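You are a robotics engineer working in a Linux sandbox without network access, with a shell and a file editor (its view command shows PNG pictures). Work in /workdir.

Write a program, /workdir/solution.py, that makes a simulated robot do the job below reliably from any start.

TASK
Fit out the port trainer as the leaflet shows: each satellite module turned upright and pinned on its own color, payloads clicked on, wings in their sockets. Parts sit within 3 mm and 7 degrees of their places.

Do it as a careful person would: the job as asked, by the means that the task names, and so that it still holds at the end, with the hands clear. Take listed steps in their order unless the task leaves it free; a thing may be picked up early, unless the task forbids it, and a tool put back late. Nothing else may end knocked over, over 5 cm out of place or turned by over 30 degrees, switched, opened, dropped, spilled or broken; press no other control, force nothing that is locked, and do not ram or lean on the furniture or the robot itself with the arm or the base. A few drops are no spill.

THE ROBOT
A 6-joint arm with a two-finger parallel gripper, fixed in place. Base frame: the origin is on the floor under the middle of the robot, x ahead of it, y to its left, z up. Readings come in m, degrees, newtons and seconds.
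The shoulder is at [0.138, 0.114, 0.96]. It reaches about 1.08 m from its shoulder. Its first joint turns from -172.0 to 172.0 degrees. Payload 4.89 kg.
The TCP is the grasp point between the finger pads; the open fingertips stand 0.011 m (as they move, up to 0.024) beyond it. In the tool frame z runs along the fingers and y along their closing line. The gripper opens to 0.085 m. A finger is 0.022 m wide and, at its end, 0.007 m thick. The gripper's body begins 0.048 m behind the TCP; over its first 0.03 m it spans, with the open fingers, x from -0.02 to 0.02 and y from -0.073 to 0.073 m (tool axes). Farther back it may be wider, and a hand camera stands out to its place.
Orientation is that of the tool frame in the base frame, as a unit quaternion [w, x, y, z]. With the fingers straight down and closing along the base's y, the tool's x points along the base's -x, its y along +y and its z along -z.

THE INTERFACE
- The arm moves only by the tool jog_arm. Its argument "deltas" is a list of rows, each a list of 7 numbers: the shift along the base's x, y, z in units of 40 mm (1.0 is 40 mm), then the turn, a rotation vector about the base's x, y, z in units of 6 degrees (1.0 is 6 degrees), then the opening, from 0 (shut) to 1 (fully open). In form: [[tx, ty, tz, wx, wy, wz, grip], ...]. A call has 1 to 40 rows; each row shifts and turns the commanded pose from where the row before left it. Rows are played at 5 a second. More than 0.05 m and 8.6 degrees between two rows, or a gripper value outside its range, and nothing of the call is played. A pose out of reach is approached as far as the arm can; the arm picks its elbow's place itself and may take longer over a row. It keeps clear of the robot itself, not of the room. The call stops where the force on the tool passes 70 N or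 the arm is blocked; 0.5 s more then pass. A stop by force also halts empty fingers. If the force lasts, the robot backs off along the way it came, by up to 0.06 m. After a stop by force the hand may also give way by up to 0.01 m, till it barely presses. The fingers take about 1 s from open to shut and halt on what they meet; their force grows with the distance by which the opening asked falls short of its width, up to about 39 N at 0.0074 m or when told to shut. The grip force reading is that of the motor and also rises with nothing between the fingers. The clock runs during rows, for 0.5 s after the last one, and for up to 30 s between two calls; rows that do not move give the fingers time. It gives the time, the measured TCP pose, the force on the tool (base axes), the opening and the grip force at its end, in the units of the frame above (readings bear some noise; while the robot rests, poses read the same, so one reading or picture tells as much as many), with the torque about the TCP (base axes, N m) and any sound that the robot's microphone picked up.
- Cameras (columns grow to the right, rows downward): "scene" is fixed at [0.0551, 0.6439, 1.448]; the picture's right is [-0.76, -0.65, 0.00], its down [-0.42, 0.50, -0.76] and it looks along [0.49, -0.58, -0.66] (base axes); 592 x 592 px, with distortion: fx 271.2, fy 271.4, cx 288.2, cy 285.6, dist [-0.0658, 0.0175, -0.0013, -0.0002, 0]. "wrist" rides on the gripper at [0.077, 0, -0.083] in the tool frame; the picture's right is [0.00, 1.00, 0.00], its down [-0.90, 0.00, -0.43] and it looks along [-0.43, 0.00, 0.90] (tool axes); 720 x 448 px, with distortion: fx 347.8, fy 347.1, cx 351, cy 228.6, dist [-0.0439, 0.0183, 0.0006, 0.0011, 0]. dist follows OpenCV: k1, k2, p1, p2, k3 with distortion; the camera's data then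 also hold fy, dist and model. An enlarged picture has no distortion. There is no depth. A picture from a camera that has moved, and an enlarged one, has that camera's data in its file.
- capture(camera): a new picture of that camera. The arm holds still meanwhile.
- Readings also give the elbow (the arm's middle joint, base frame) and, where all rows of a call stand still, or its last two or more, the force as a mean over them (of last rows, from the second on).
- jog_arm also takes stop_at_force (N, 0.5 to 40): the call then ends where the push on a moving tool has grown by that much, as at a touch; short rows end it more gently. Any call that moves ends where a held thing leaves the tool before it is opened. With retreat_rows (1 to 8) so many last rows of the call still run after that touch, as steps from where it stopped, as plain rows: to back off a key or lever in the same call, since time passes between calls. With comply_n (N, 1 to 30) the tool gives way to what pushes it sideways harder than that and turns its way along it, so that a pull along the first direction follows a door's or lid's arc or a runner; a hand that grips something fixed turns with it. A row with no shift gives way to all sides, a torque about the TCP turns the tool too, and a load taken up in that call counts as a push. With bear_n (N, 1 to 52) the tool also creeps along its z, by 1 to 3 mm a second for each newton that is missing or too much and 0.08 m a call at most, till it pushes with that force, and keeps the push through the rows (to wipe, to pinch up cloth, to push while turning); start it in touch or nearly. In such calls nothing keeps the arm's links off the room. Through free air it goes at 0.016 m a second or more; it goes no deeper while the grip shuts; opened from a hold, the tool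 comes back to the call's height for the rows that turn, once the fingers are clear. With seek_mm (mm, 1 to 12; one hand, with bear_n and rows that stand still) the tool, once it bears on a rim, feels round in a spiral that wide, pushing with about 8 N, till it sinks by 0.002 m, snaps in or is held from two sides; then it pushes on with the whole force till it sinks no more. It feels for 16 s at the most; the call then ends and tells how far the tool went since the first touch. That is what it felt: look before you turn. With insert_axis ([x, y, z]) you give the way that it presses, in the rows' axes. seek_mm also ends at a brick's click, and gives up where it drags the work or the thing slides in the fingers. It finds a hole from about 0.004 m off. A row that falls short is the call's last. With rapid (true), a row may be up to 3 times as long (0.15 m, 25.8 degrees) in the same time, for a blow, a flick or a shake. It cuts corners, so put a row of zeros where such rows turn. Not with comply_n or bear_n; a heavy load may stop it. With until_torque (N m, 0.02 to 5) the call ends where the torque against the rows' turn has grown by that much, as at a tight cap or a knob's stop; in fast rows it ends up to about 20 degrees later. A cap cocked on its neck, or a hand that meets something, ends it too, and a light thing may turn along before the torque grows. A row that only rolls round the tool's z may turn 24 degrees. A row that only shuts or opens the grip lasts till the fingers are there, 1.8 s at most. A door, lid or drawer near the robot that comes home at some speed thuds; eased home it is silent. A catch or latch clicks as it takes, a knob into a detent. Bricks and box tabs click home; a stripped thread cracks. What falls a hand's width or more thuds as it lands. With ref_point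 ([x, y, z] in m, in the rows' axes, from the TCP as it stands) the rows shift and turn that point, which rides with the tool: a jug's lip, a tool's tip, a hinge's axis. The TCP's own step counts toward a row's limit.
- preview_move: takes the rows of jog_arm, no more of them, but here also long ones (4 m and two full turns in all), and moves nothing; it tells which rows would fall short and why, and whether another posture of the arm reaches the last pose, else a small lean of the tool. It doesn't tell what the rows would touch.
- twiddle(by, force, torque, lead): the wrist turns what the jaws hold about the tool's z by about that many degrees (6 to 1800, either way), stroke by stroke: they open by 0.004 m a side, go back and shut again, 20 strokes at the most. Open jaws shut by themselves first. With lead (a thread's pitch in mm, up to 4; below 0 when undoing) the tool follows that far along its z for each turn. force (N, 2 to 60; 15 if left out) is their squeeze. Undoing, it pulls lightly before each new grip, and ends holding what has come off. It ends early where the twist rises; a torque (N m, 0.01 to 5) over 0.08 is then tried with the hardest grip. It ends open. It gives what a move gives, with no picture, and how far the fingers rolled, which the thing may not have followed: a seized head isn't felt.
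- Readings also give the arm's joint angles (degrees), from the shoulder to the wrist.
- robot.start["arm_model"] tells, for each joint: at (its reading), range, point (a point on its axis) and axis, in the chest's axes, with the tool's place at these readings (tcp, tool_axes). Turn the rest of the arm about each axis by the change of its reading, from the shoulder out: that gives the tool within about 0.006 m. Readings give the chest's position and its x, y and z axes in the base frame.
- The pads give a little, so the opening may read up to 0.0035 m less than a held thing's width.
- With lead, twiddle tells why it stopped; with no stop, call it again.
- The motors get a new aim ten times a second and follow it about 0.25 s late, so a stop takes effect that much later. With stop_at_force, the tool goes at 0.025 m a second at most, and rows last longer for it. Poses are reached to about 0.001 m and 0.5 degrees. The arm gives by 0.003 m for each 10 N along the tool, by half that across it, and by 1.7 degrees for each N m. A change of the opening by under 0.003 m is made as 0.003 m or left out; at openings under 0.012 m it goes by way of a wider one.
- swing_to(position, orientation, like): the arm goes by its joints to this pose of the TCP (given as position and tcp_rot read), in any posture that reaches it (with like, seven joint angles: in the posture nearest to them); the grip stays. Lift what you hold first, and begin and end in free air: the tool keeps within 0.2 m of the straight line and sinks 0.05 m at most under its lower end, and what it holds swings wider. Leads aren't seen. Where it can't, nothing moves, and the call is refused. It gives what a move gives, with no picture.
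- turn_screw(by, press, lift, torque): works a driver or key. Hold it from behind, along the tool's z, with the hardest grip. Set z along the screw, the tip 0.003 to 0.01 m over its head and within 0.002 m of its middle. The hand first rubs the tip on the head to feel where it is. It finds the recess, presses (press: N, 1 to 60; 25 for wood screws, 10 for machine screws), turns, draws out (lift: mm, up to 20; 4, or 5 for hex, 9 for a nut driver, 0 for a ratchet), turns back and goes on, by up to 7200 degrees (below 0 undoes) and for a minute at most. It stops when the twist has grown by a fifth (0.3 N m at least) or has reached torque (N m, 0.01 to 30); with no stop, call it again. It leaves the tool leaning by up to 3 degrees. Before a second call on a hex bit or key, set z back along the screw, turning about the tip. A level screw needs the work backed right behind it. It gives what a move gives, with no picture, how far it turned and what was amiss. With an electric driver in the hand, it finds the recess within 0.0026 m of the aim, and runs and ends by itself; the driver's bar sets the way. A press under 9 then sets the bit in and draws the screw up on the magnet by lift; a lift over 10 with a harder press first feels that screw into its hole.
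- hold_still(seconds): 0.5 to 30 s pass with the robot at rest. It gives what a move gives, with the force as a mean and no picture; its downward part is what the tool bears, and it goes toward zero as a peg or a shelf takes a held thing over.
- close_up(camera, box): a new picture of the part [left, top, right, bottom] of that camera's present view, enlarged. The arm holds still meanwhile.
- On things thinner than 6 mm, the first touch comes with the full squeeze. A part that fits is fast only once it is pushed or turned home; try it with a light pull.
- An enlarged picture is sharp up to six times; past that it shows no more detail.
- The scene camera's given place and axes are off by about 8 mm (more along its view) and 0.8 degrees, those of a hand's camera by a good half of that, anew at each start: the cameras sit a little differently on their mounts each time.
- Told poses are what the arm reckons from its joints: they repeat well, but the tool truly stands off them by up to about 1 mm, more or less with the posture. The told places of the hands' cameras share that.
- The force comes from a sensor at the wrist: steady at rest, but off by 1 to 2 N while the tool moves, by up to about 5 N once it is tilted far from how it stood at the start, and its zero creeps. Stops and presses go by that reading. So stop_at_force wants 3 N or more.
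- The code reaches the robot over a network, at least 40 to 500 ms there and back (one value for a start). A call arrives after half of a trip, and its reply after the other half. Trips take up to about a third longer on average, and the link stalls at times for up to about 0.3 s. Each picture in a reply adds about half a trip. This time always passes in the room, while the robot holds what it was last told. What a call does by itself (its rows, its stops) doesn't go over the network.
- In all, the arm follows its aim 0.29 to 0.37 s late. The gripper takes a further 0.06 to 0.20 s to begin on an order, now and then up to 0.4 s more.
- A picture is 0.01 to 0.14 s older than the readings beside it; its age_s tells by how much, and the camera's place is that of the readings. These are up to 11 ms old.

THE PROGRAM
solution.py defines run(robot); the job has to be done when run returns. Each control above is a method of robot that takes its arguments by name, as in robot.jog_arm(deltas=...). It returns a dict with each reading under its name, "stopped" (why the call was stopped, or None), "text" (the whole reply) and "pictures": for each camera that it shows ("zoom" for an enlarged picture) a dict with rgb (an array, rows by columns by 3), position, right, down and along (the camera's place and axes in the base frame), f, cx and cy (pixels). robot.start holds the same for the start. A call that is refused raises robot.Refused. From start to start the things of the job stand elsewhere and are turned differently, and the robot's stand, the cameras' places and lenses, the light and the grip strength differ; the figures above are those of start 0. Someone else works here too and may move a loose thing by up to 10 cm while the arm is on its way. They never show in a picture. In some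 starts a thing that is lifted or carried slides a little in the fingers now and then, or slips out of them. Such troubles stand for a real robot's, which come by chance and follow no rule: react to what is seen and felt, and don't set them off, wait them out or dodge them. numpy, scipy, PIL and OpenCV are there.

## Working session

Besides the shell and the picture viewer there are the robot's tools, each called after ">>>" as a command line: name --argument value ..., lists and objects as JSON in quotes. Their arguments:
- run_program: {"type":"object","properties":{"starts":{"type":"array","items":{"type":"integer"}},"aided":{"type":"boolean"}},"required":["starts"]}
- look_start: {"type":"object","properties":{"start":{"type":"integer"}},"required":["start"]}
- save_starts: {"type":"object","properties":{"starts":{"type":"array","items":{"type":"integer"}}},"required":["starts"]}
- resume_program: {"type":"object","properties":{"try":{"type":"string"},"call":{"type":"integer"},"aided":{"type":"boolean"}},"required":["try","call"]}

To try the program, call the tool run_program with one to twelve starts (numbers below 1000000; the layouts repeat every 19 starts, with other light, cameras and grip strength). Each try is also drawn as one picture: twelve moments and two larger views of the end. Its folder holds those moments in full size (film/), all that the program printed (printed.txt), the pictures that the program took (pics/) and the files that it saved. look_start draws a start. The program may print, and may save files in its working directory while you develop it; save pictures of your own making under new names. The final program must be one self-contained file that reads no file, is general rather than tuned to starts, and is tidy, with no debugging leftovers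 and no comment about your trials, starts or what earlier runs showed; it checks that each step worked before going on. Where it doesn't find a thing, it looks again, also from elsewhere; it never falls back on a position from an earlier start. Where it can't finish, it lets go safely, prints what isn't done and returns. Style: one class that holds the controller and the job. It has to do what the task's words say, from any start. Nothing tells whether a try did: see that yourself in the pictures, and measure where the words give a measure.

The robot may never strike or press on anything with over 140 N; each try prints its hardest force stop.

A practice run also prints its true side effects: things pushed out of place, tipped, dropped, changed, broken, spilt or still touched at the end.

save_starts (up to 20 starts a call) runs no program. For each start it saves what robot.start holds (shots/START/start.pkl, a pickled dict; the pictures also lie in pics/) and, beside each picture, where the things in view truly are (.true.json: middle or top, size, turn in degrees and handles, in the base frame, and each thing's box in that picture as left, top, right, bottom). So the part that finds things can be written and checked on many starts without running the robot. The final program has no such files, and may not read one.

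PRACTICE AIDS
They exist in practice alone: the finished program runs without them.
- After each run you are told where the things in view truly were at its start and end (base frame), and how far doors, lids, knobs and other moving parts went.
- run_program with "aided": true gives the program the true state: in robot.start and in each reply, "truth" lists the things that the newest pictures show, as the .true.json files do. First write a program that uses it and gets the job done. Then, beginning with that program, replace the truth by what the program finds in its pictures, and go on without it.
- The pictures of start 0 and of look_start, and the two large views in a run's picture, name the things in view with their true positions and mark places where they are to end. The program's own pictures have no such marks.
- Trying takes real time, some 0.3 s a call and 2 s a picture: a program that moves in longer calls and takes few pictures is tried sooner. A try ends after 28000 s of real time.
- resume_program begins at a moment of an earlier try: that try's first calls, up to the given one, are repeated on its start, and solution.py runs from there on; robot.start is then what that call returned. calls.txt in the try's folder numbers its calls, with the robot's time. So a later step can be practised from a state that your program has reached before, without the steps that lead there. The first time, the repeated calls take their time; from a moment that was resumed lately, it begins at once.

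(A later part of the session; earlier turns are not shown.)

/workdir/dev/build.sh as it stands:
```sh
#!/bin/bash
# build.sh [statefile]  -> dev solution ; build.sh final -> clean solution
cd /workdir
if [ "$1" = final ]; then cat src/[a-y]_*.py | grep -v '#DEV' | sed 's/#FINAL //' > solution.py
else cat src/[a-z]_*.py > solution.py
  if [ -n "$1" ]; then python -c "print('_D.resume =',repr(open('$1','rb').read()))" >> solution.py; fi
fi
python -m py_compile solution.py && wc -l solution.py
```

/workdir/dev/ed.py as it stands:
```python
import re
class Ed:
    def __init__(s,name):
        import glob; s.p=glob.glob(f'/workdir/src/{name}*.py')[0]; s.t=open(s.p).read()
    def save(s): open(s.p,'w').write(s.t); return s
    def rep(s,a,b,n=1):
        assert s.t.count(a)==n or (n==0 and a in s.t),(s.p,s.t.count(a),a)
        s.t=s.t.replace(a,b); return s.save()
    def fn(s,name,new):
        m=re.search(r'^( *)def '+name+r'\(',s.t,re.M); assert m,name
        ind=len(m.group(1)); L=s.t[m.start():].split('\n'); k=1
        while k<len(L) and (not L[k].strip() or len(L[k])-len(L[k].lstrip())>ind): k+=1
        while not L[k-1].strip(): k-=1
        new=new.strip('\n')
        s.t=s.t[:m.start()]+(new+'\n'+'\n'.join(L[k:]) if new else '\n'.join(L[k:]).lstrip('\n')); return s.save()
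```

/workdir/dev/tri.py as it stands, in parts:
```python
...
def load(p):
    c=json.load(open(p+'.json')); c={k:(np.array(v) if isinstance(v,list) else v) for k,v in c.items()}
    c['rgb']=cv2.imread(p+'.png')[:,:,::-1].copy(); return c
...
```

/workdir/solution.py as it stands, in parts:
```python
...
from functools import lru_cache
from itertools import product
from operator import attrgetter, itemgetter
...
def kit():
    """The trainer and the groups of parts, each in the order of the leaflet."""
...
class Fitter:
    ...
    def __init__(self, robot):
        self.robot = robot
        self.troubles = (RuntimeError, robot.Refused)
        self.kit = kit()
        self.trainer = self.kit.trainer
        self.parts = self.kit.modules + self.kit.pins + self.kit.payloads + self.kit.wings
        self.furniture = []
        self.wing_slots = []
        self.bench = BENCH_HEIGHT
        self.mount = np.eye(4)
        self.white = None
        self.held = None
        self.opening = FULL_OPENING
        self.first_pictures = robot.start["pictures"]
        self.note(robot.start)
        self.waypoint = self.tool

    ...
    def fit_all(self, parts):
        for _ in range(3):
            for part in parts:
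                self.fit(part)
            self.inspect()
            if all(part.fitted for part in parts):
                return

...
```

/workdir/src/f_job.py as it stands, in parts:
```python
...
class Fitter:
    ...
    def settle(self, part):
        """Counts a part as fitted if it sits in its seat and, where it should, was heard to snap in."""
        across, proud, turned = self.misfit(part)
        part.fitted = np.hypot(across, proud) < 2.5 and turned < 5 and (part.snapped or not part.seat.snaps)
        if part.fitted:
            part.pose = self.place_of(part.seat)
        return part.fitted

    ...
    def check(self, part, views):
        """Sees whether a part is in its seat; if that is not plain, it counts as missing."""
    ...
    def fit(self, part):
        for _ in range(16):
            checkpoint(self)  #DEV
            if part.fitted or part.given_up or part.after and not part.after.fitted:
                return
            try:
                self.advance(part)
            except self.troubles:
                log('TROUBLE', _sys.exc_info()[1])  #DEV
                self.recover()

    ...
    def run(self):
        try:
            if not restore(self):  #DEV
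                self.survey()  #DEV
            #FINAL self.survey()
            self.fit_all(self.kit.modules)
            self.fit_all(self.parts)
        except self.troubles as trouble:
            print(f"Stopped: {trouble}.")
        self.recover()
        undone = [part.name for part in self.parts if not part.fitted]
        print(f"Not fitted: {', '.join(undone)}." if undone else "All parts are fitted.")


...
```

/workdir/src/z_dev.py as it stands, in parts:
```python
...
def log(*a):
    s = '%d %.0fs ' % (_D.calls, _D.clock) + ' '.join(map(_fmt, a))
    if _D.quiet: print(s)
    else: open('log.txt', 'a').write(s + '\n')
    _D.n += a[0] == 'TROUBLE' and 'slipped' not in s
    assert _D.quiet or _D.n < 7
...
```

>>> run_program --starts '[46,55,56,57,58,59,60,61,62,64,65,68]' --aided false

```text
start 46: the program ran to its end; ended at 789 s after 325 calls; force stops 0; side effects: none; picture: runs/018_start46/film.png
truly, at the start (base frame, m): blue satellite module middle [0.667, 0.633, 0.757], turned -55.0 degrees; lock pin middle [0.66, -0.066, 0.761], turned -90.0 degrees; purple satellite module middle [0.838, 0.458, 0.757], turned 63.0 degrees; lock pin middle [0.66, -0.102, 0.761], turned -90.0 degrees; gold satellite module middle [0.666, 0.455, 0.757], turned -100.0 degrees; lock pin middle [0.66, -0.138, 0.761], turned -90.0 degrees; green satellite module middle [0.787, 0.58, 0.757], turned 117.0 degrees; lock pin middle [0.66, -0.174, 0.761], turned -90.0 degrees; solar wing middle [0.85, -0.068, 0.81], turned -90.0 degrees; solar wing middle [0.85, -0.152, 0.81], turned -90.0 degrees; dish antenna middle [0.642, 0.044, 0.762], turned 13.0 degrees; model thruster middle [0.784, 0.014, 0.761], turned 145.0 degrees; model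 telescope middle [0.718, -0.272, 0.768], turned -164.0 degrees; second window handle middle [0.506, -0.529, 1.027], turned to 0.0 degrees (shut 0.0, open 90.0)
truly, at the end (base frame, m): blue satellite module middle [0.795, 0.288, 0.834], turned 180.0 degrees; lock pin middle [0.795, 0.103, 0.805], turned 0.0 degrees; purple satellite module middle [0.719, 0.244, 0.834], turned 60.0 degrees; lock pin middle [0.796, 0.297, 0.805], turned 180.0 degrees; gold satellite module middle [0.719, 0.156, 0.834], turned 120.0 degrees; lock pin middle [0.711, 0.152, 0.805], turned -60.0 degrees; green satellite module middle [0.795, 0.112, 0.834], turned 0.0 degrees; lock pin middle [0.711, 0.248, 0.805], turned -120.0 degrees; solar wing middle [0.869, 0.243, 0.861], turned -60.0 degrees; solar wing middle [0.869, 0.158, 0.861], turned -120.0 degrees; dish antenna middle [0.795, 0.288, 0.885], turned 33.0 degrees; model thruster middle [0.719, 0.156, 0.884], turned 116.0 degrees; model telescope middle [0.795, 0.112, 0.891], turned -133.0 degrees
truly, parts that move: second window handle turns from 0 (shut) to 90 (open) degrees: 0 at the start, 0 to 0 on the way, 0 at the end
All parts are fitted.

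start 55: the program ran to its end; ended at 719 s after 292 calls; force stops 0; side effects: none; picture: runs/018_start55/film.png
truly, at the start (base frame, m): blue satellite module middle [0.627, 0.546, 0.757], turned -72.0 degrees; lock pin middle [0.61, -0.116, 0.761], turned -90.0 degrees; purple satellite module middle [0.727, 0.413, 0.757], turned 89.0 degrees; lock pin middle [0.61, -0.152, 0.761], turned -90.0 degrees; gold satellite module middle [0.623, 0.336, 0.757], turned -105.0 degrees; lock pin middle [0.61, -0.188, 0.761], turned -90.0 degrees; green satellite module middle [0.76, 0.489, 0.757], turned 76.0 degrees; lock pin middle [0.61, -0.224, 0.761], turned -90.0 degrees; solar wing middle [0.8, -0.118, 0.81], turned -90.0 degrees; solar wing middle [0.8, -0.202, 0.81], turned -90.0 degrees; dish antenna middle [0.579, 0.039, 0.762], turned 107.0 degrees; model thruster middle [0.874, -0.153, 0.761], turned 62.0 degrees; model telescope middle [0.893, -0.076, 0.768], turned -21.0 degrees
truly, at the end (base frame, m): blue satellite module middle [0.745, 0.238, 0.834], turned 0.0 degrees; lock pin middle [0.745, 0.053, 0.805], turned 0.0 degrees; purple satellite module middle [0.669, 0.194, 0.834], turned 60.0 degrees; lock pin middle [0.745, 0.247, 0.805], turned -180.0 degrees; gold satellite module middle [0.669, 0.106, 0.834], turned 120.0 degrees; lock pin middle [0.661, 0.101, 0.805], turned -60.0 degrees; green satellite module middle [0.745, 0.062, 0.834], turned 0.0 degrees; lock pin middle [0.661, 0.198, 0.805], turned -120.0 degrees; solar wing middle [0.819, 0.193, 0.861], turned -60.0 degrees; solar wing middle [0.818, 0.107, 0.861], turned -120.0 degrees; dish antenna middle [0.745, 0.238, 0.885], turned 127.0 degrees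; model thruster middle [0.669, 0.106, 0.884], turned -174.0 degrees; model telescope middle [0.745, 0.062, 0.891], turned -22.0 degrees
truly, parts that move: second window handle turns from 0 (shut) to 90 (open) degrees: 0 at the start, 0 to 0 on the way, 0 at the end
All parts are fitted.

start 56: the program ran to its end; ended at 769 s after 315 calls; force stops 0; side effects: none; picture: runs/018_start56/film.png
truly, at the start (base frame, m): blue satellite module middle [0.607, 0.583, 0.757], turned -98.0 degrees; lock pin middle [0.61, -0.116, 0.761], turned -90.0 degrees; purple satellite module middle [0.84, 0.322, 0.757], turned 86.0 degrees; lock pin middle [0.61, -0.152, 0.761], turned -90.0 degrees; gold satellite module middle [0.61, 0.378, 0.757], turned -90.0 degrees; lock pin middle [0.61, -0.188, 0.761], turned -90.0 degrees; green satellite module middle [0.804, 0.53, 0.757], turned 92.0 degrees; lock pin middle [0.61, -0.224, 0.761], turned -90.0 degrees; solar wing middle [0.8, -0.118, 0.81], turned -90.0 degrees; solar wing middle [0.8, -0.202, 0.81], turned -90.0 degrees; dish antenna middle [0.95, -0.164, 0.762], turned 6.0 degrees; model thruster middle [0.543, -0.213, 0.761], turned 169.0 degrees; model telescope middle [0.905, -0.094, 0.768], turned 152.0 degrees
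truly, at the end (base frame, m): blue satellite module middle [0.745, 0.238, 0.834], turned -180.0 degrees; lock pin middle [0.745, 0.053, 0.805], turned 0.0 degrees; purple satellite module middle [0.669, 0.194, 0.834], turned 60.0 degrees; lock pin middle [0.745, 0.247, 0.805], turned -180.0 degrees; gold satellite module middle [0.669, 0.106, 0.834], turned 120.0 degrees; lock pin middle [0.661, 0.102, 0.805], turned -60.0 degrees; green satellite module middle [0.745, 0.062, 0.834], turned 0.0 degrees; lock pin middle [0.661, 0.199, 0.805], turned -120.0 degrees; solar wing middle [0.819, 0.192, 0.861], turned -60.0 degrees; solar wing middle [0.818, 0.107, 0.861], turned -120.0 degrees; dish antenna middle [0.745, 0.238, 0.885], turned 17.0 degrees; model thruster middle [0.669, 0.106, 0.884], turned -151.0 degrees; model telescope middle [0.745, 0.062, 0.891], turned 164.0 degrees
truly, parts that move: second window handle turns from 0 (shut) to 90 (open) degrees: 0 at the start, 0 to 0 on the way, 0 at the end
All parts are fitted.

start 57: the program ran to its end; ended at 819 s after 290 calls; force stops 0; side effects: none; picture: runs/018_start57/film.png
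truly, at the start (base frame, m): blue satellite module middle [0.603, 0.513, 0.757], turned -100.0 degrees; lock pin middle [0.61, -0.166, 0.761], turned -90.0 degrees; purple satellite module middle [0.774, 0.316, 0.757], turned 51.0 degrees; lock pin middle [0.61, -0.202, 0.761], turned -90.0 degrees; gold satellite module middle [0.63, 0.321, 0.757], turned -144.0 degrees; lock pin middle [0.61, -0.238, 0.761], turned -90.0 degrees; green satellite module middle [0.846, 0.464, 0.757], turned 124.0 degrees; lock pin middle [0.61, -0.274, 0.761], turned -90.0 degrees; solar wing middle [0.8, -0.168, 0.81], turned -90.0 degrees; solar wing middle [0.8, -0.252, 0.81], turned -90.0 degrees; dish antenna middle [0.856, -0.066, 0.762], turned -168.0 degrees; model thruster middle [0.581, -0.336, 0.761], turned -173.0 degrees; model telescope middle [0.617, -0.074, 0.768], turned -164.0 degrees
truly, at the end (base frame, m): blue satellite module middle [0.745, 0.188, 0.834], turned -180.0 degrees; lock pin middle [0.745, 0.003, 0.805], turned 0.0 degrees; purple satellite module middle [0.669, 0.144, 0.834], turned 60.0 degrees; lock pin middle [0.745, 0.197, 0.805], turned 180.0 degrees; gold satellite module middle [0.669, 0.056, 0.834], turned 120.0 degrees; lock pin middle [0.661, 0.051, 0.805], turned -60.0 degrees; green satellite module middle [0.745, 0.012, 0.834], turned 0.0 degrees; lock pin middle [0.661, 0.149, 0.805], turned -120.0 degrees; solar wing middle [0.819, 0.143, 0.861], turned -60.0 degrees; solar wing middle [0.819, 0.058, 0.861], turned -120.0 degrees; dish antenna middle [0.745, 0.188, 0.885], turned -157.0 degrees; model thruster middle [0.669, 0.056, 0.884], turned -143.0 degrees; model telescope middle [0.745, 0.012, 0.891], turned -151.0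 degrees
truly, parts that move: second window handle turns from 0 (shut) to 90 (open) degrees: 0 at the start, 0 to 0 on the way, 0 at the end
All parts are fitted.

start 58: the program ran to its end; ended at 808 s after 301 calls; force stops 0; side effects: none; picture: runs/018_start58/film.png
truly, at the start (base frame, m): blue satellite module middle [0.614, 0.621, 0.757], turned -42.0 degrees; lock pin middle [0.61, -0.066, 0.761], turned -90.0 degrees; purple satellite module middle [0.857, 0.475, 0.757], turned 96.0 degrees; lock pin middle [0.61, -0.102, 0.761], turned -90.0 degrees; gold satellite module middle [0.591, 0.354, 0.757], turned -115.0 degrees; lock pin middle [0.61, -0.138, 0.761], turned -90.0 degrees; green satellite module middle [0.616, 0.48, 0.757], turned 80.0 degrees; lock pin middle [0.61, -0.174, 0.761], turned -90.0 degrees; solar wing middle [0.8, -0.068, 0.81], turned -90.0 degrees; solar wing middle [0.8, -0.152, 0.81], turned -90.0 degrees; dish antenna middle [0.582, 0.165, 0.762], turned -17.0 degrees; model thruster middle [0.663, 0.026, 0.761], turned 71.0 degrees; model telescope middle [0.92, -0.207, 0.768], turned -142.0 degrees
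truly, at the end (base frame, m): blue satellite module middle [0.745, 0.288, 0.834], turned -180.0 degrees; lock pin middle [0.745, 0.103, 0.805], turned 0.0 degrees; purple satellite module middle [0.669, 0.244, 0.834], turned 60.0 degrees; lock pin middle [0.745, 0.297, 0.805], turned -180.0 degrees; gold satellite module middle [0.669, 0.157, 0.834], turned 120.0 degrees; lock pin middle [0.661, 0.152, 0.805], turned -60.0 degrees; green satellite module middle [0.745, 0.112, 0.834], turned 180.0 degrees; lock pin middle [0.661, 0.248, 0.805], turned -120.0 degrees; solar wing middle [0.819, 0.243, 0.861], turned -60.0 degrees; solar wing middle [0.818, 0.157, 0.861], turned -120.0 degrees; dish antenna middle [0.745, 0.288, 0.885], turned -38.0 degrees; model thruster middle [0.669, 0.157, 0.884], turned 86.0 degrees; model telescope middle [0.745, 0.112, 0.891], turned -118.0 degrees; leaflet middle [0.982, 0.141, 0.873], turned -109.0 degrees
All parts are fitted.

start 59: the program ran to its end; ended at 850 s after 302 calls; force stops 0; side effects: none; picture: runs/018_start59/film.png
truly, at the start (base frame, m): blue satellite module middle [0.606, 0.409, 0.757], turned -86.0 degrees; lock pin middle [0.61, -0.216, 0.761], turned -90.0 degrees; purple satellite module middle [0.723, 0.273, 0.757], turned 74.0 degrees; lock pin middle [0.61, -0.252, 0.761], turned -90.0 degrees; gold satellite module middle [0.578, 0.255, 0.757], turned -119.0 degrees; lock pin middle [0.61, -0.288, 0.761], turned -90.0 degrees; green satellite module middle [0.803, 0.378, 0.757], turned 112.0 degrees; lock pin middle [0.61, -0.324, 0.761], turned -90.0 degrees; solar wing middle [0.8, -0.218, 0.81], turned -90.0 degrees; solar wing middle [0.8, -0.302,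 0.81], turned -90.0 degrees; dish antenna middle [0.671, -0.464, 0.762], turned 146.0 degrees; model thruster middle [0.893, -0.094, 0.761], turned -38.0 degrees; model telescope middle [0.837, -0.141, 0.768], turned 94.0 degrees; second window handle middle [0.456, -0.679, 1.027], turned to 0.0 degrees (shut 0.0, open 90.0)
truly, at the end (base frame, m): blue satellite module middle [0.745, 0.138, 0.834], turned 0.0 degrees; lock pin middle [0.745, -0.047, 0.805], turned 0.0 degrees; purple satellite module middle [0.669, 0.094, 0.834], turned 60.0 degrees; lock pin middle [0.744, 0.147, 0.805], turned -180.0 degrees; gold satellite module middle [0.669, 0.006, 0.834], turned 120.0 degrees; lock pin middle [0.661, 0.001, 0.805], turned -60.0 degrees; green satellite module middle [0.745, -0.038, 0.834], turned 0.0 degrees; lock pin middle [0.661, 0.098, 0.805], turned -120.0 degrees; solar wing middle [0.819, 0.092, 0.861], turned -60.0 degrees; solar wing middle [0.818, 0.008, 0.861], turned -120.0 degrees; dish antenna middle [0.745, 0.138, 0.885], turned -163.0 degrees; model thruster middle [0.669, 0.006, 0.884], turned -31.0 degrees; model telescope middle [0.745, -0.038, 0.891], turned 81.0 degrees
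truly, parts that move: second window handle turns from 0 (shut) to 90 (open) degrees: 0 at the start, 0 to 0 on the way, 0 at the end
All parts are fitted.

start 60: the program ran to its end; ended at 758 s after 292 calls; force stops 0; side effects: none; picture: runs/018_start60/film.png
truly, at the start (base frame, m): blue satellite module middle [0.574, 0.589, 0.757], turned -70.0 degrees; lock pin middle [0.56, -0.066, 0.761], turned -90.0 degrees; purple satellite module middle [0.708, 0.469, 0.757], turned 111.0 degrees; lock pin middle [0.56, -0.102, 0.761], turned -90.0 degrees; gold satellite module middle [0.602, 0.426, 0.757], turned -81.0 degrees; lock pin middle [0.56, -0.138, 0.761], turned -90.0 degrees; green satellite module middle [0.723, 0.608, 0.757], turned 71.0 degrees; lock pin middle [0.56, -0.174, 0.761], turned -90.0 degrees; solar wing middle [0.75, -0.068, 0.81], turned -90.0 degrees; solar wing middle [0.75, -0.152, 0.81], turned -90.0 degrees; dish antenna middle [0.563, 0.326, 0.762], turned -98.0 degrees; model thruster middle [0.885, -0.228, 0.761], turned 104.0 degrees; model telescope middle [0.564, 0.009, 0.768], turned 109.0 degrees
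truly, at the end (base frame, m): blue satellite module middle [0.695, 0.288, 0.834], turned 0.0 degrees; lock pin middle [0.695, 0.103, 0.805], turned 0.0 degrees; purple satellite module middle [0.619, 0.244, 0.834], turned 60.0 degrees; lock pin middle [0.695, 0.297, 0.805], turned -180.0 degrees; gold satellite module middle [0.619, 0.156, 0.834], turned 120.0 degrees; lock pin middle [0.611, 0.151, 0.805], turned -60.0 degrees; green satellite module middle [0.695, 0.112, 0.834], turned 0.0 degrees; lock pin middle [0.611, 0.248, 0.805], turned -120.0 degrees; solar wing middle [0.769, 0.242, 0.861], turned -60.0 degrees; solar wing middle [0.769, 0.158, 0.861], turned -120.0 degrees; dish antenna middle [0.695, 0.288, 0.885], turned -76.0 degrees; model thruster middle [0.619, 0.156, 0.884], turned 127.0 degrees; model telescope middle [0.695, 0.112, 0.891], turned 123.0 degrees; leaflet middle [0.938, 0.122, 0.873], turned -101.0 degrees
truly, parts that move: second window handle turns from 0 (shut) to 90 (open) degrees: 0 at the start, 0 to 0 on the way, 0 at the end
All parts are fitted.

start 61: the program ran to its end; ended at 900 s after 336 calls; force stops 0; side effects: none; picture: runs/018_start61/film.png
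truly, at the start (base frame, m): blue satellite module middle [0.602, 0.453, 0.757], turned -78.0 degrees; lock pin middle [0.61, -0.166, 0.761], turned -90.0 degrees; purple satellite module middle [0.811, 0.402, 0.757], turned 85.0 degrees; lock pin middle [0.61, -0.202, 0.761], turned -90.0 degrees; gold satellite module middle [0.666, 0.347, 0.757], turned -127.0 degrees; lock pin middle [0.61, -0.238, 0.761], turned -90.0 degrees; green satellite module middle [0.757, 0.525, 0.757], turned 100.0 degrees; lock pin middle [0.61, -0.274, 0.761], turned -90.0 degrees; solar wing middle [0.8, -0.168, 0.81], turned -90.0 degrees; solar wing middle [0.8, -0.252, 0.81], turned -90.0 degrees; dish antenna middle [0.876, -0.045, 0.762], turned -7.0 degrees; model thruster middle [0.619, -0.026, 0.761], turned -35.0 degrees; model telescope middle [0.669, -0.102, 0.768], turned 97.0 degrees; second window handle middle [0.456, -0.629, 1.027], turned to 0.0 degrees (shut 0.0, open 90.0)
truly, at the end (base frame, m): blue satellite module middle [0.745, 0.188, 0.834], turned 0.0 degrees; lock pin middle [0.745, 0.003, 0.805], turned 0.0 degrees; purple satellite module middle [0.669, 0.144, 0.834], turned 60.0 degrees; lock pin middle [0.745, 0.197, 0.805], turned 180.0 degrees; gold satellite module middle [0.669, 0.056, 0.834], turned 120.0 degrees; lock pin middle [0.661, 0.052, 0.805], turned -60.0 degrees; green satellite module middle [0.745, 0.012, 0.834], turned 0.0 degrees; lock pin middle [0.661, 0.149, 0.805], turned -120.0 degrees; solar wing middle [0.819, 0.143, 0.861], turned -60.0 degrees; solar wing middle [0.818, 0.057, 0.861], turned -120.0 degrees; dish antenna middle [0.745, 0.188, 0.885], turned 2.0 degrees; model thruster middle [0.669, 0.056, 0.884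], turned -59.0 degrees; model telescope middle [0.745, 0.012, 0.891], turned 110.0 degrees
truly, parts that move: second window handle turns from 0 (shut) to 90 (open) degrees: 0 at the start, 0 to 0 on the way, 0 at the end
All parts are fitted.

start 62: the program ran to its end; ended at 723 s after 303 calls; force stops 0; side effects: none; picture: runs/018_start62/film.png
truly, at the start (base frame, m): blue satellite module middle [0.586, 0.471, 0.757], turned -89.0 degrees; lock pin middle [0.61, -0.166, 0.761], turned -90.0 degrees; purple satellite module middle [0.73, 0.384, 0.757], turned 121.0 degrees; lock pin middle [0.61, -0.202, 0.761], turned -90.0 degrees; gold satellite module middle [0.696, 0.292, 0.757], turned -105.0 degrees; lock pin middle [0.61, -0.238, 0.761], turned -90.0 degrees; green satellite module middle [0.87, 0.447, 0.757], turned 73.0 degrees; lock pin middle [0.61, -0.274, 0.761], turned -90.0 degrees; solar wing middle [0.8, -0.168, 0.81], turned -90.0 degrees; solar wing middle [0.8, -0.252, 0.81], turned -90.0 degrees; dish antenna middle [0.876, -0.015, 0.762], turned -8.0 degrees; model thruster middle [0.542, -0.164, 0.761], turned -68.0 degrees; model telescope middle [0.65, -0.408, 0.768], turned -75.0 degrees
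truly, at the end (base frame, m): blue satellite module middle [0.745, 0.188, 0.834], turned -180.0 degrees; lock pin middle [0.745, 0.003, 0.805], turned 0.0 degrees; purple satellite module middle [0.669, 0.144, 0.834], turned 60.0 degrees; lock pin middle [0.746, 0.197, 0.805], turned -180.0 degrees; gold satellite module middle [0.669, 0.056, 0.834], turned 120.0 degrees; lock pin middle [0.661, 0.051, 0.805], turned -60.0 degrees; green satellite module middle [0.745, 0.012, 0.834], turned 0.0 degrees; lock pin middle [0.661, 0.148, 0.805], turned -120.0 degrees; solar wing middle [0.819, 0.142, 0.861], turned -60.0 degrees; solar wing middle [0.818, 0.058, 0.861], turned -120.0 degrees; dish antenna middle [0.745, 0.188, 0.885], turned 22.0 degrees; model thruster middle [0.669, 0.056, 0.884], turned -42.0 degrees; model telescope middle [0.745, 0.012, 0.891], turned -40.0 degrees
truly, parts that move: second window handle turns from 0 (shut) to 90 (open) degrees: 0 at the start, 0 to 0 on the way, 0 at the end
All parts are fitted.

start 64: the program ran to its end; ended at 978 s after 345 calls; force stops 0; side effects: none; picture: runs/018_start64/film.png
truly, at the start (base frame, m): blue satellite module middle [0.649, 0.553, 0.757], turned -84.0 degrees; lock pin middle [0.66, -0.116, 0.761], turned -90.0 degrees; purple satellite module middle [0.908, 0.414, 0.757], turned 86.0 degrees; lock pin middle [0.66, -0.152, 0.761], turned -90.0 degrees; gold satellite module middle [0.721, 0.46, 0.757], turned -95.0 degrees; lock pin middle [0.66, -0.188, 0.761], turned -90.0 degrees; green satellite module middle [0.876, 0.577, 0.757], turned 112.0 degrees; lock pin middle [0.66, -0.224, 0.761], turned -90.0 degrees; solar wing middle [0.85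, -0.118, 0.81], turned -90.0 degrees; solar wing middle [0.85, -0.202, 0.81], turned -90.0 degrees; dish antenna middle [0.839, -0.286, 0.762], turned 103.0 degrees; model thruster middle [0.996, -0.127, 0.761], turned -89.0 degrees; model telescope middle [0.584, -0.215, 0.768], turned 59.0 degrees; second window handle middle [0.506, -0.579, 1.027], turned to 0.0 degrees (shut 0.0, open 90.0)
truly, at the end (base frame, m): blue satellite module middle [0.795, 0.238, 0.834], turned 0.0 degrees; lock pin middle [0.795, 0.053, 0.805], turned 0.0 degrees; purple satellite module middle [0.719, 0.194, 0.834], turned 60.0 degrees; lock pin middle [0.795, 0.247, 0.805], turned -179.0 degrees; gold satellite module middle [0.719, 0.106, 0.834], turned 120.0 degrees; lock pin middle [0.711, 0.102, 0.805], turned -60.0 degrees; green satellite module middle [0.795, 0.062, 0.834], turned 0.0 degrees; lock pin middle [0.711, 0.198, 0.805], turned -120.0 degrees; solar wing middle [0.868, 0.193, 0.861], turned -60.0 degrees; solar wing middle [0.868, 0.108, 0.861], turned -120.0 degrees; dish antenna middle [0.795, 0.238, 0.885], turned 161.0 degrees; model thruster middle [0.719, 0.106, 0.884], turned -71.0 degrees; model telescope middle [0.795, 0.062, 0.891], turned 80.0 degrees
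truly, parts that move: second window handle turns from 0 (shut) to 90 (open) degrees: 0 at the start, 0 to 0 on the way, 0 at the end
All parts are fitted.

start 65: the program ran to its end; ended at 799 s after 325 calls; force stops 0; side effects: none; picture: runs/018_start65/film.png
truly, at the start (base frame, m): blue satellite module middle [0.667, 0.633, 0.757], turned -55.0 degrees; lock pin middle [0.66, -0.066, 0.761], turned -90.0 degrees; purple satellite module middle [0.838, 0.458, 0.757], turned 63.0 degrees; lock pin middle [0.66, -0.102, 0.761], turned -90.0 degrees; gold satellite module middle [0.666, 0.455, 0.757], turned -100.0 degrees; lock pin middle [0.66, -0.138, 0.761], turned -90.0 degrees; green satellite module middle [0.787, 0.58, 0.757], turned 117.0 degrees; lock pin middle [0.66, -0.174, 0.761], turned -90.0 degrees; solar wing middle [0.85, -0.068, 0.81], turned -90.0 degrees; solar wing middle [0.85, -0.152, 0.81], turned -90.0 degrees; dish antenna middle [0.642, 0.044, 0.762], turned 13.0 degrees; model thruster middle [0.784, 0.014, 0.761], turned 145.0 degrees; model telescope middle [0.718, -0.272, 0.768], turned -164.0 degrees
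truly, at the end (base frame, m): blue satellite module middle [0.795, 0.288, 0.834], turned -180.0 degrees; lock pin middle [0.795, 0.103, 0.805], turned -1.0 degrees; purple satellite module middle [0.719, 0.244, 0.834], turned 60.0 degrees; lock pin middle [0.795, 0.297, 0.805], turned -180.0 degrees; gold satellite module middle [0.719, 0.156, 0.834], turned 120.0 degrees; lock pin middle [0.711, 0.151, 0.805], turned -60.0 degrees; green satellite module middle [0.795, 0.112, 0.834], turned 0.0 degrees; lock pin middle [0.711, 0.249, 0.805], turned -120.0 degrees; solar wing middle [0.869, 0.242, 0.861], turned -60.0 degrees; solar wing middle [0.868, 0.158, 0.861], turned -120.0 degrees; dish antenna middle [0.795, 0.288, 0.885], turned 32.0 degrees; model thruster middle [0.719, 0.156, 0.884], turned -166.0 degrees; model telescope middle [0.795, 0.112, 0.891], turned -132.0 degrees
truly, parts that move: second window handle turns from 0 (shut) to 90 (open) degrees: 0 at the start, 0 to 0 on the way, 0 at the end
All parts are fitted.

start 68: the program ran to its end; ended at 843 s after 314 calls; force stops 0; side effects: none; picture: runs/018_start68/film.png
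truly, at the start (base frame, m): blue satellite module middle [0.714, 0.519, 0.757], turned -48.0 degrees; lock pin middle [0.71, -0.116, 0.761], turned -90.0 degrees; purple satellite module middle [0.887, 0.37, 0.757], turned 113.0 degrees; lock pin middle [0.71, -0.152, 0.761], turned -90.0 degrees; gold satellite module middle [0.73, 0.343, 0.757], turned -94.0 degrees; lock pin middle [0.71, -0.188, 0.761], turned -90.0 degrees; green satellite module middle [0.915, 0.58, 0.757], turned 65.0 degrees; lock pin middle [0.71, -0.224, 0.761], turned -90.0 degrees; solar wing middle [0.9, -0.118, 0.81], turned -90.0 degrees; solar wing middle [0.9, -0.202, 0.81], turned -90.0 degrees; dish antenna middle [0.887, -0.03, 0.762], turned -20.0 degrees; model thruster middle [0.82, -0.318, 0.761], turned -168.0 degrees; model telescope middle [0.665, 0.084, 0.768], turned -70.0 degrees; second window handle middle [0.556, -0.579, 1.027], turned to 0.0 degrees (shut 0.0, open 90.0)
truly, at the end (base frame, m): blue satellite module middle [0.845, 0.238, 0.834], turned 180.0 degrees; lock pin middle [0.845, 0.053, 0.805], turned 0.0 degrees; purple satellite module middle [0.769, 0.194, 0.834], turned 60.0 degrees; lock pin middle [0.845, 0.247, 0.805], turned 180.0 degrees; gold satellite module middle [0.769, 0.106, 0.834], turned 120.0 degrees; lock pin middle [0.761, 0.101, 0.805], turned -60.0 degrees; green satellite module middle [0.845, 0.062, 0.834], turned 0.0 degrees; lock pin middle [0.761, 0.198, 0.805], turned -120.0 degrees; solar wing middle [0.919, 0.192, 0.861], turned -60.0 degrees; solar wing middle [0.918, 0.108, 0.861], turned -120.0 degrees; dish antenna middle [0.845, 0.238, 0.885], turned -81.0 degrees; model thruster middle [0.769, 0.106, 0.884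], turned -131.0 degrees; model telescope middle [0.845, 0.062, 0.891], turned -86.0 degrees
truly, parts that move: second window handle turns from 0 (shut) to 90 (open) degrees: 0 at the start, 0 to 0 on the way, 0 at the end
All parts are fitted.
```

```bash
cd /workdir && export OMP_NUM_THREADS=1; python dev/odd.py 018 | cut -c1-120 | grep -vE "load (again|tip|\w+ pin) 0.[5-9]" | head -64; echo; cat runs/018_*/log.txt | grep -E " check " | awk '{k=($4~/green|blue|gold|purple|left|right/)?$5:$4; s=($4~/green|blue|gold|purple|left|right/)?$6:$5; print k,s}' | sort -k1,1 -k2,2n | awk '{if(c[$1]++<5) o[$1]=o[$1]" "$2} END{for(k in o) print k,o[k]}'
```

```text
== 018_start46 ['324', '778s']
   51 pick blue module 0.00 3.7 1.3 0 0 0 1.6 <667.6 631.8 756.7 z(90,-143) x-121> 0.42
   51 not clear
   58 study blue module .9 <755 623 756 z(90,-141)> .0 <795 287 837 z(0,0)> .9 <755 623 756 z(90,-141)>
   224 load again 0.45 0 0 0.3 0 0.1 -0.2
   224 load tip 0.45 0.1 -0.1 0.1 0 0.2 -0.2
   253 check telescope 0.45 0.9 0.9 0
   324 check telescope 0.48 0.3 -0.1 0.1
== 018_start55 ['291', '710s']
== 018_start56 ['314', '760s']
   314 check telescope 0.44 0.7 0.2 0.1
== 018_start57 ['289', '808s']
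   3 trainer 0.60 743.8 93.5 740
   28 load again 0.29 0.1 -0.3 0.1 -0.2 0 -0.1
   114 host 0.49 0.3 0.2 0.3 0 0 0
   139 host 0.46 0.2 -0.7 0 0 0 0
   164 host 0.46 0.4 0.1 0.4 0 0 0
   189 host 0.43 0.2 -0.1 -0.9 0 0 0
== 018_start58 ['300', '798s']
   229 check telescope 0.43 0.4 0.9 0
== 018_start59 ['301', '840s']
   22 pick green module 0.00 -1.7 -1.3 0 0 0 1.8 <804.8 378.3 758.0 z(90,24) x79> 0.42
   22 not clear
   29 study green module .8 <810 288 757 z(90,25)> .0 <745 -37 838 z(0,0)> .8 <810 287 757 z(90,25)>
   301 check telescope 0.49 0.3 0.2 0.1
== 018_start60 ['291', '748s']
== 018_start61 ['335', '890s']
   27 TROUBLE the fingers missed the green module
   35 study green module .7 <727 447 757 z(90,6)> .0 <744 12 838 z(0,0)> .7 <727 447 757 z(90,6)>
   109 pick purple module 0.49 0.1 1.5 0.1 0 0 0 <604.8 345.5 757.5 z(90,90) x-116> 0.42
   116 load again 0.43 0.4 0.3 1.0 0 -0.1 0.2
   168 host 0.40 0.5 -0.7 -0.1 0 0 0
   193 host 0.70 0.5 -0.1 2.0 0 0 -0.1
   210 plan purple pin 10.64 lean 120 16 0 -37.7 32.0 111.9 149.5 96.7 -36.3 -45.6 49.9 73.1 101.0 110.9 -41.5
== 018_start62 ['302', '714s']
== 018_start64 ['344', '967s']
   19 spot telescope 0.51 <585.3 -214.3 741.2 z(0,-56) x-1>
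   99 TROUBLE the purple module slipped out of the fingers
   107 study purple module .8 <633 335 758 z(90,96)> .1 <719 194 839 z(0,-100)> .8 <633 335 758 z(90,96)>
   144 host 0.36 -0.2 0 1.4 0 0 0
   244 host 0.30 -0.1 0 0.8 0 0 0
== 018_start65 ['324', '790s']
   224 load again 0.48 -0.1 0 0.5 0 0.1 -0.1
   224 load tip 0.48 0 -0.1 0.4 0 0.2 -0.1
   253 check telescope 0.42 0.7 0.8 0.1
   256 pick thruster 0.48 -0.2 -0.1 -0.1 0.1 -0.1 -10.1 <784.6 15.2 739.6 z(0,26) x1> 0.42
   324 check telescope 0.47 0.6 0.1 0.1
== 018_start68 ['313', '834s']
   19 plan green module 10.44 lean -45 74 0 19.6 84.2 24.6 143.8 59.8 144.1 13.1 46.7 118.5 209.4 99.2 9.4

telescope  0.42 0.43 0.44 0.45 0.47
dish  0.61 0.61 0.62 0.62 0.63
module  0.50 0.50 0.51 0.51 0.52
wing  0.50 0.52 0.53 0.54 0.55
pin  0.79 0.81 0.82 0.82 0.82
thruster  0.66 0.66 0.67 0.68 0.69
```

View /workdir/runs/018_start68/film.png

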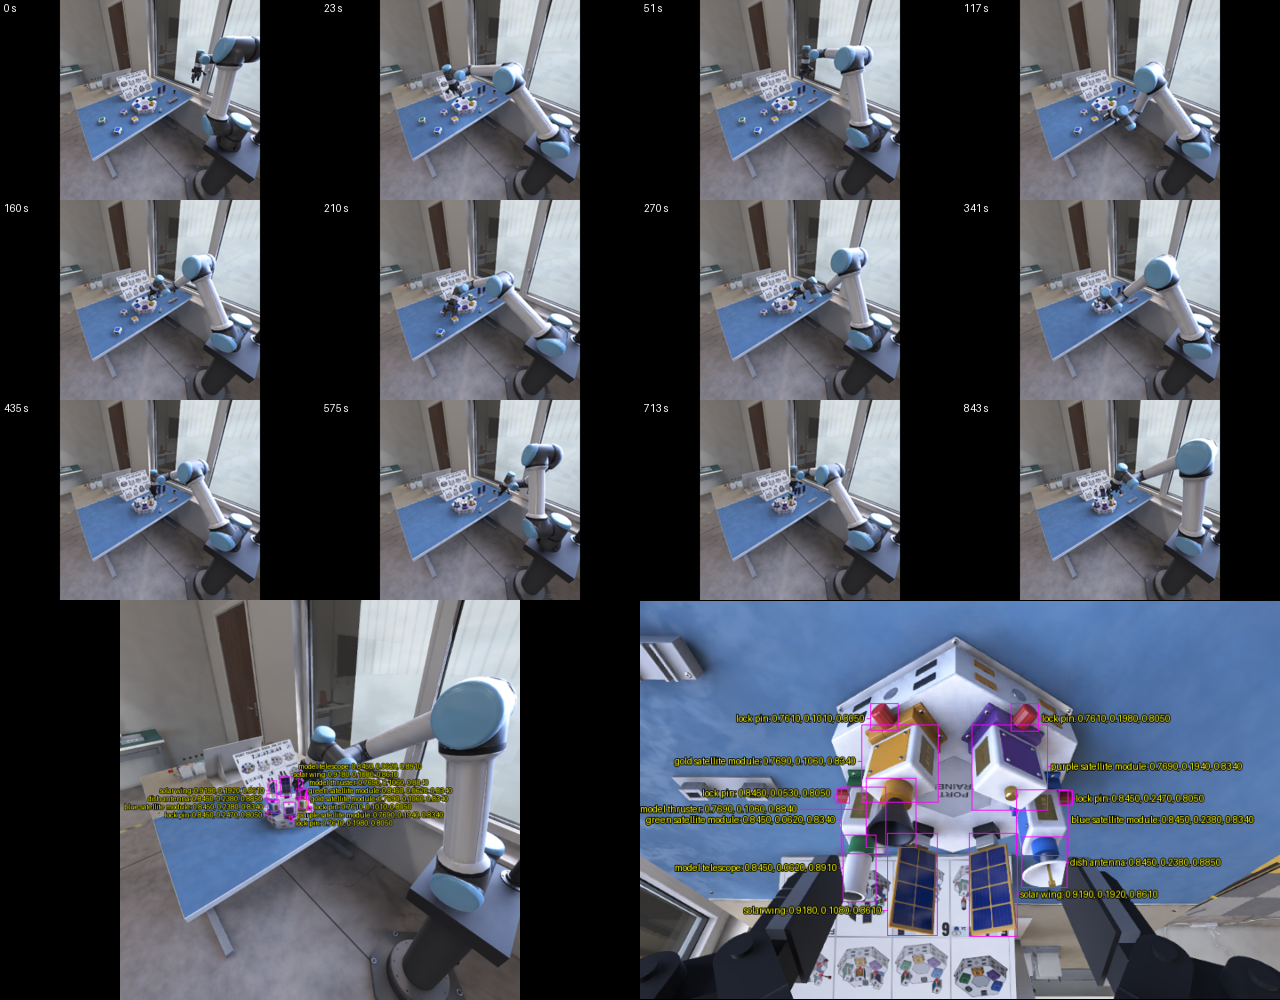

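```bash
cd /workdir && python - <<'E'
exec(open('dev/ed.py').read())
e=Ed('f_')
e.rep('''            except self.troubles:
                log('TROUBLE', _sys.exc_info()[1])  #DEV
''','''            except self.troubles as trouble:
                log('TROUBLE', trouble)  #DEV
                print(f"Setback: {trouble}.")
''')
e.rep('''            if part.fitted:
                self.check(part, views)''','''            if part.fitted and part.seat.host.pose is not None:
                self.check(part, views)''')
E
dev/build.sh runs/017_start46/state036.pkl
```

```text
1718 solution.py
```

>>> resume_program --try "017_start46" --call 36 --aided false

```text
start 46: the program ran to its end; ended at 865 s after 324 calls; force stops 0; side effects: none; picture: runs/019_start46/film.png
truly, at the start (base frame, m): blue satellite module middle [0.667, 0.633, 0.757], turned -55.0 degrees; lock pin middle [0.66, -0.066, 0.761], turned -90.0 degrees; purple satellite module middle [0.838, 0.458, 0.757], turned 63.0 degrees; lock pin middle [0.66, -0.102, 0.761], turned -90.0 degrees; gold satellite module middle [0.666, 0.455, 0.757], turned -100.0 degrees; lock pin middle [0.66, -0.138, 0.761], turned -90.0 degrees; green satellite module middle [0.787, 0.58, 0.757], turned 117.0 degrees; lock pin middle [0.66, -0.174, 0.761], turned -90.0 degrees; solar wing middle [0.85, -0.068, 0.81], turned -90.0 degrees; solar wing middle [0.85, -0.152, 0.81], turned -90.0 degrees; dish antenna middle [0.642, 0.044, 0.762], turned 13.0 degrees; model thruster middle [0.784, 0.014, 0.761], turned 145.0 degrees; model telescope middle [0.718, -0.272, 0.768], turned -164.0 degrees; second window handle middle [0.506, -0.529, 1.027], turned to 0.0 degrees (shut 0.0,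 open 90.0)
truly, at the end (base frame, m): blue satellite module middle [0.795, 0.288, 0.834], turned 180.0 degrees; lock pin middle [0.796, 0.103, 0.805], turned 0.0 degrees; purple satellite module middle [0.719, 0.244, 0.834], turned 60.0 degrees; lock pin middle [0.795, 0.297, 0.805], turned -180.0 degrees; gold satellite module middle [0.719, 0.156, 0.834], turned -60.0 degrees; lock pin middle [0.711, 0.152, 0.805], turned -60.0 degrees; green satellite module middle [0.795, 0.112, 0.834], turned 0.0 degrees; lock pin middle [0.711, 0.249, 0.805], turned -120.0 degrees; solar wing middle [0.869, 0.243, 0.861], turned -60.0 degrees; solar wing middle [0.868, 0.158, 0.861], turned -120.0 degrees; dish antenna middle [0.795, 0.288, 0.885], turned 33.0 degrees; model thruster middle [0.719, 0.156, 0.884], turned -168.0 degrees; model telescope middle [0.796, 0.112, 0.891], turned -134.0 degrees
truly, parts that move: second window handle turns from 0 (shut) to 90 (open) degrees: 0 at the start, 0 to 0 on the way, 0 at the end
Setback: the gold module slipped out of the fingers.
All parts are fitted.
```

```bash
cd /workdir && export OMP_NUM_THREADS=1 && rm -rf bak/src_ok6 && cp -r src bak/src_ok6 && dev/build.sh final && awk 'length>120{print FILENAME": "FNR}' solution.py; grep -nE "DEV|FINAL|log\(|show\(|checkpoint|restore|Recorder|open\(|pickle|truth|print\(|^class |\.lean" solution.py; grep -nE "#" solution.py | grep -v -- "-----"; python - <<'E'
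import ast,re,collections
src=open('solution.py').read(); t=ast.parse(src)
words=collections.Counter(re.findall(r'\w+',src))
names=[n.name for n in ast.walk(t) if isinstance(n,ast.FunctionDef)]+[x.id for n in t.body if isinstance(n,ast.Assign) for g in n.targets for x in ast.walk(g) if isinstance(x,ast.Name)]+[(a.asname or a.name) for n in t.body if isinstance(n,(ast.Import,ast.ImportFrom)) for a in n.names]
print('unused',[n for n in names if words[n]<2])
for f in ast.walk(t):
    if isinstance(f,ast.FunctionDef):
        st={x.id for x in ast.walk(f) if isinstance(x,ast.Name) and isinstance(x.ctx,ast.Store)}|{a.arg for a in f.args.args}
        ld={x.id for x in ast.walk(f) if isinstance(x,ast.Name) and isinstance(x.ctx,ast.Load)}
        if st-ld-{'_'}: print(f.name,st-ld-{'_'})
E
grep -n -A16 "^def new_hold" solution.py; sed -n '/def pick/,/def aim/p' solution.py; tail -32 solution.py
```

```text
1634 solution.py
917:class Fitter:
1601:                print(f"Setback: {trouble}.")
1627:            print(f"Stopped: {trouble}.")
1630:        print(f"Not fitted: {', '.join(undone)}." if undone else "All parts are fitted.")
345:# For each paint: its hue, the leeway about that, and the saturations at which it begins to count and counts fully.
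unused ['__init__']
lose {'self'}
place_of {'self'}
806:def new_hold(width, centre, depth, lean, risk=0.0, fitting=None, spare=14, aside=0.0):
807-    """A grip across the y axis of a frame (centre) on the part, with the tool leaning from that frame's z axis.
808-
809-    The fingertips reach depth beyond the centre. With a negative lean the camera is on the side of the part's
810-    leading end. Risk is the cost of carrying by this hold, and fitting that of inserting by it.
811-    """
812-    if fitting is None:
813-        seen_end_on = ramp(abs(lean - 43), 35, 20)
814-        fitting = (lean / 60) ** 2 + 1.5 * (lean > 0) + 9 * seen_end_on if abs(lean) <= 75 else np.inf
815-    tool = centre @ turn(Y, lean) @ DOWN @ shift(aside, 0, depth - fingertip(width))
816-    return Record(tool=tool, width=width, opening=round(width + spare), risk=risk, fitting=fitting,
817-                  )
818-
819-
820-def new_seat(pose, host=None, depth=0, left_out=0, hover=14, snaps=False):
821-    """A place for a part: on a host, or in the base frame. The part goes in by depth along its -z.
822-
    def pick(self, plan):
        """Takes up the part, unless a last look shows that the plan no longer suits."""
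        part, hold = plan.part, plan.hold
        self.travel(standoff(plan.pick))
        self.set_fingers(hold.opening)
        view, others = self.capture(), self.bodies(part)
        expected = FAIR * part.wariness * ramp(share_shown(view, part.form, part.pose, others), 0.2, 0.5)
        score, pose = best_fit([view], part.form, [part.pose], ON_A_SURFACE, others)
        flipped = self.right_way_round(part, [view], score, pose)[1] is not pose
        pose = aligned(part, part.pose, pose) if score > LIKELY else part.pose
        tool, part.pose = pose @ inverse(part.pose) @ plan.pick, pose
        if score < expected or flipped and part.wariness > 0.2:
            self.lose(part, pose)
        self.review(view)
        gap = min(self.clearance(step, hold.opening, others) for step in line(self.tool, tool, 12))
        if self.missing() or gap < 0.5:
            return
        if self.feel(tool @ shift(0, 0, -6), 8, 5):
            self.feel(tool, 6, 2)
        reached = distance(self.tool, tool) < 3
        if reached:
            self.set_fingers(0)
        if not reached or not -3.5 < self.width - hold.width < 3:
            self.set_fingers(hold.opening)
            self.glide(standoff(tool))
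            self.lose(part, pose)
            raise RuntimeError(f"the fingers missed the {part.name}")
        at = inverse(self.tool) @ tool @ inverse(hold.tool)
        self.held = Record(part=part, plan=plan, at=at, down=-self.tool[2, :3])
        part.pose, part.snapped = None, False
        self.glide(shift(0, 0, 25) @ self.tool, 8)

    def load_corners(self, spread=1.25):
        return carry(self.tool @ self.held.at, spread * self.held.part.form.corners)

    def sight_load(self, view):
        """Measures how the held part sits in the fingers: it may have slid downward or swung about the pads."""
        held, others = self.held, self.bodies()
        form, expected = held.part.form, self.tool @ held.at
        pads = (fingertip(self.width) - 8) * Z
        before, now = unit(np.array([held.down, -self.tool[2, :3]]) * (1, 0, 1))
        swing = np.radians(np.cross(Y, carry(held.at, form.middle) - pads))
        freedom = np.vstack([np.diag([0.6, 1, 0.6, 0.7, 0.1, 0.7]), [*1.5 * (before + now), 0, 0, 0],
                             [*1.5 * (before - now), 0, 0, 0], [*4 * swing, *4 * Y]])
        freedom = in_axes_of(self.tool, freedom)

        def doubt(pose):
            change = twist_to(expected, pose)
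            return 0.003 * norm(change[:3]) + 0.005 * norm(change[3:])

        score, pose = best_fit([view], form, [expected], freedom, others, reach=3, doubt=doubt)
        if score < 0.7 or doubt(pose) > 0.015:
            ways = (before, unit(before + now), now)
            slides = [np.zeros(3)] + [way * far for way, far in product(ways, (3, 6, 9, 13, 17, 21, 26))]
            starts = [self.tool @ shift(pads + slide) @ turn(Y, tilt) @ shift(-pads) @ held.at
                      for slide, tilt in product(slides, (0, -5, 5, -11, 11, -18, 18, -27, 27))]
            score, pose = max((score, pose), best_fit([view], form, starts, freedom, others, 8, 3, doubt), key=first)
        if held.part in self.kit.pins and held.plan.seat is held.part.seat:
            score, pose = best_fit([view], form, [swung_to_tip(view, pose, self.tool[:3, 1])], freedom, others, reach=3)
        if score < 0.15:
            raise RuntimeError(f"the {held.part.name} does not show in the fingers")
        held.at, held.down = inverse(self.tool) @ pose, now

    def release(self):
        held, self.held = self.held, None
        held.part.pose = self.tool @ held.at
        self.set_fingers(held.plan.hold.opening)
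        self.glide(self.tool @ shift(0, 0, -50), 12)

    def put_down(self, tool):
        """Sets the held part on the bench, with the hand about at this pose."""
        part, rest = self.held.part, tool @ inverse(self.held.plan.hold.tool)
        self.travel(shift(0, 0, 65) @ tool)
        with suppress(RuntimeError):
            self.sight_load(self.capture(self.load_corners()))
        tool = rest @ inverse(self.held.at)
        if self.feel(shift(0, 0, 4) @ tool, 6, 5):
            self.feel(shift(0, 0, -3) @ tool, 3)
        self.release()
        part.pose = rest

    def aim(self, seat):

    def inspect(self):
        """Looks the fitted parts over from all sides."""
        top = carry(self.trainer.pose, PORT_TOP * Z)
        views = [self.look(top, 330, yaw, tilt) for yaw, tilt in ((-80, 25), (0, -15), (80, 25), (0, 25))]
        for part in self.parts[::-1]:
            if part.fitted and part.seat.host.pose is not None:
                self.check(part, views)
            part.given_up = False

    def fit_all(self, parts):
        for _ in range(3):
            for part in parts:
                self.fit(part)
            self.inspect()
            if all(part.fitted for part in parts):
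                return

    def run(self):
        try:
            self.survey()
            self.fit_all(self.kit.modules)
            self.fit_all(self.parts)
        except self.troubles as trouble:
            print(f"Stopped: {trouble}.")
        self.recover()
        undone = [part.name for part in self.parts if not part.fitted]
        print(f"Not fitted: {', '.join(undone)}." if undone else "All parts are fitted.")


def run(robot):
    Fitter(robot).run()
```

```bash
cd /workdir && python - <<'E'
exec(open('dev/ed.py').read())
Ed('e_').rep('''    return Record(tool=tool, width=width, opening=round(width + spare), risk=risk, fitting=fitting,
                  lean=lean,  #DEV
                  )
''','''    return Record(tool=tool, width=width, opening=round(width + spare), risk=risk, fitting=fitting, lean=lean)  #DEV
    return Record(tool=tool, width=width, opening=round(width + spare), risk=risk, fitting=fitting)
''')
Ed('a_').rep("from itertools import product","from itertools import accumulate, product")
e=Ed('f_')
e.rep('''        self.parts = self.kit.modules + self.kit.pins + self.kit.payloads + self.kit.wings
''','''        self.stages = [self.kit.modules, self.kit.pins, self.kit.payloads, self.kit.wings]
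        self.parts = [part for stage in self.stages for part in stage]
''')
e.rep('''            self.fit_all(self.kit.modules)
            self.fit_all(self.parts)
''','''            for parts_so_far in accumulate(self.stages):
                self.fit_all(parts_so_far)
''')
e.rep('''    def fit_all(self, parts):
''','''    def fit_all(self, parts):
        """Fits the parts in their order and looks them over; goes round again for any that is not right."""
''')
E
dev/build.sh final && awk 'length>120{print FILENAME": "FNR}' solution.py; python - <<'E'
import runpy,pickle,types
m=runpy.run_path('solution.py')
f=m['Fitter'](types.SimpleNamespace(Refused=KeyError,start=pickle.load(open('shots/0/start.pkl','rb'))))
print([len(p) for p in m['accumulate'](f.stages)],len(f.parts))
E
grep -cE "DEV|FINAL|log\(" solution.py; cp solution.py bak/final1.py; md5sum solution.py
```

```text
1635 solution.py
[4, 8, 11, 13] 13
0
372d3eb3245d2c5109bc834ba4d54495  solution.py
```

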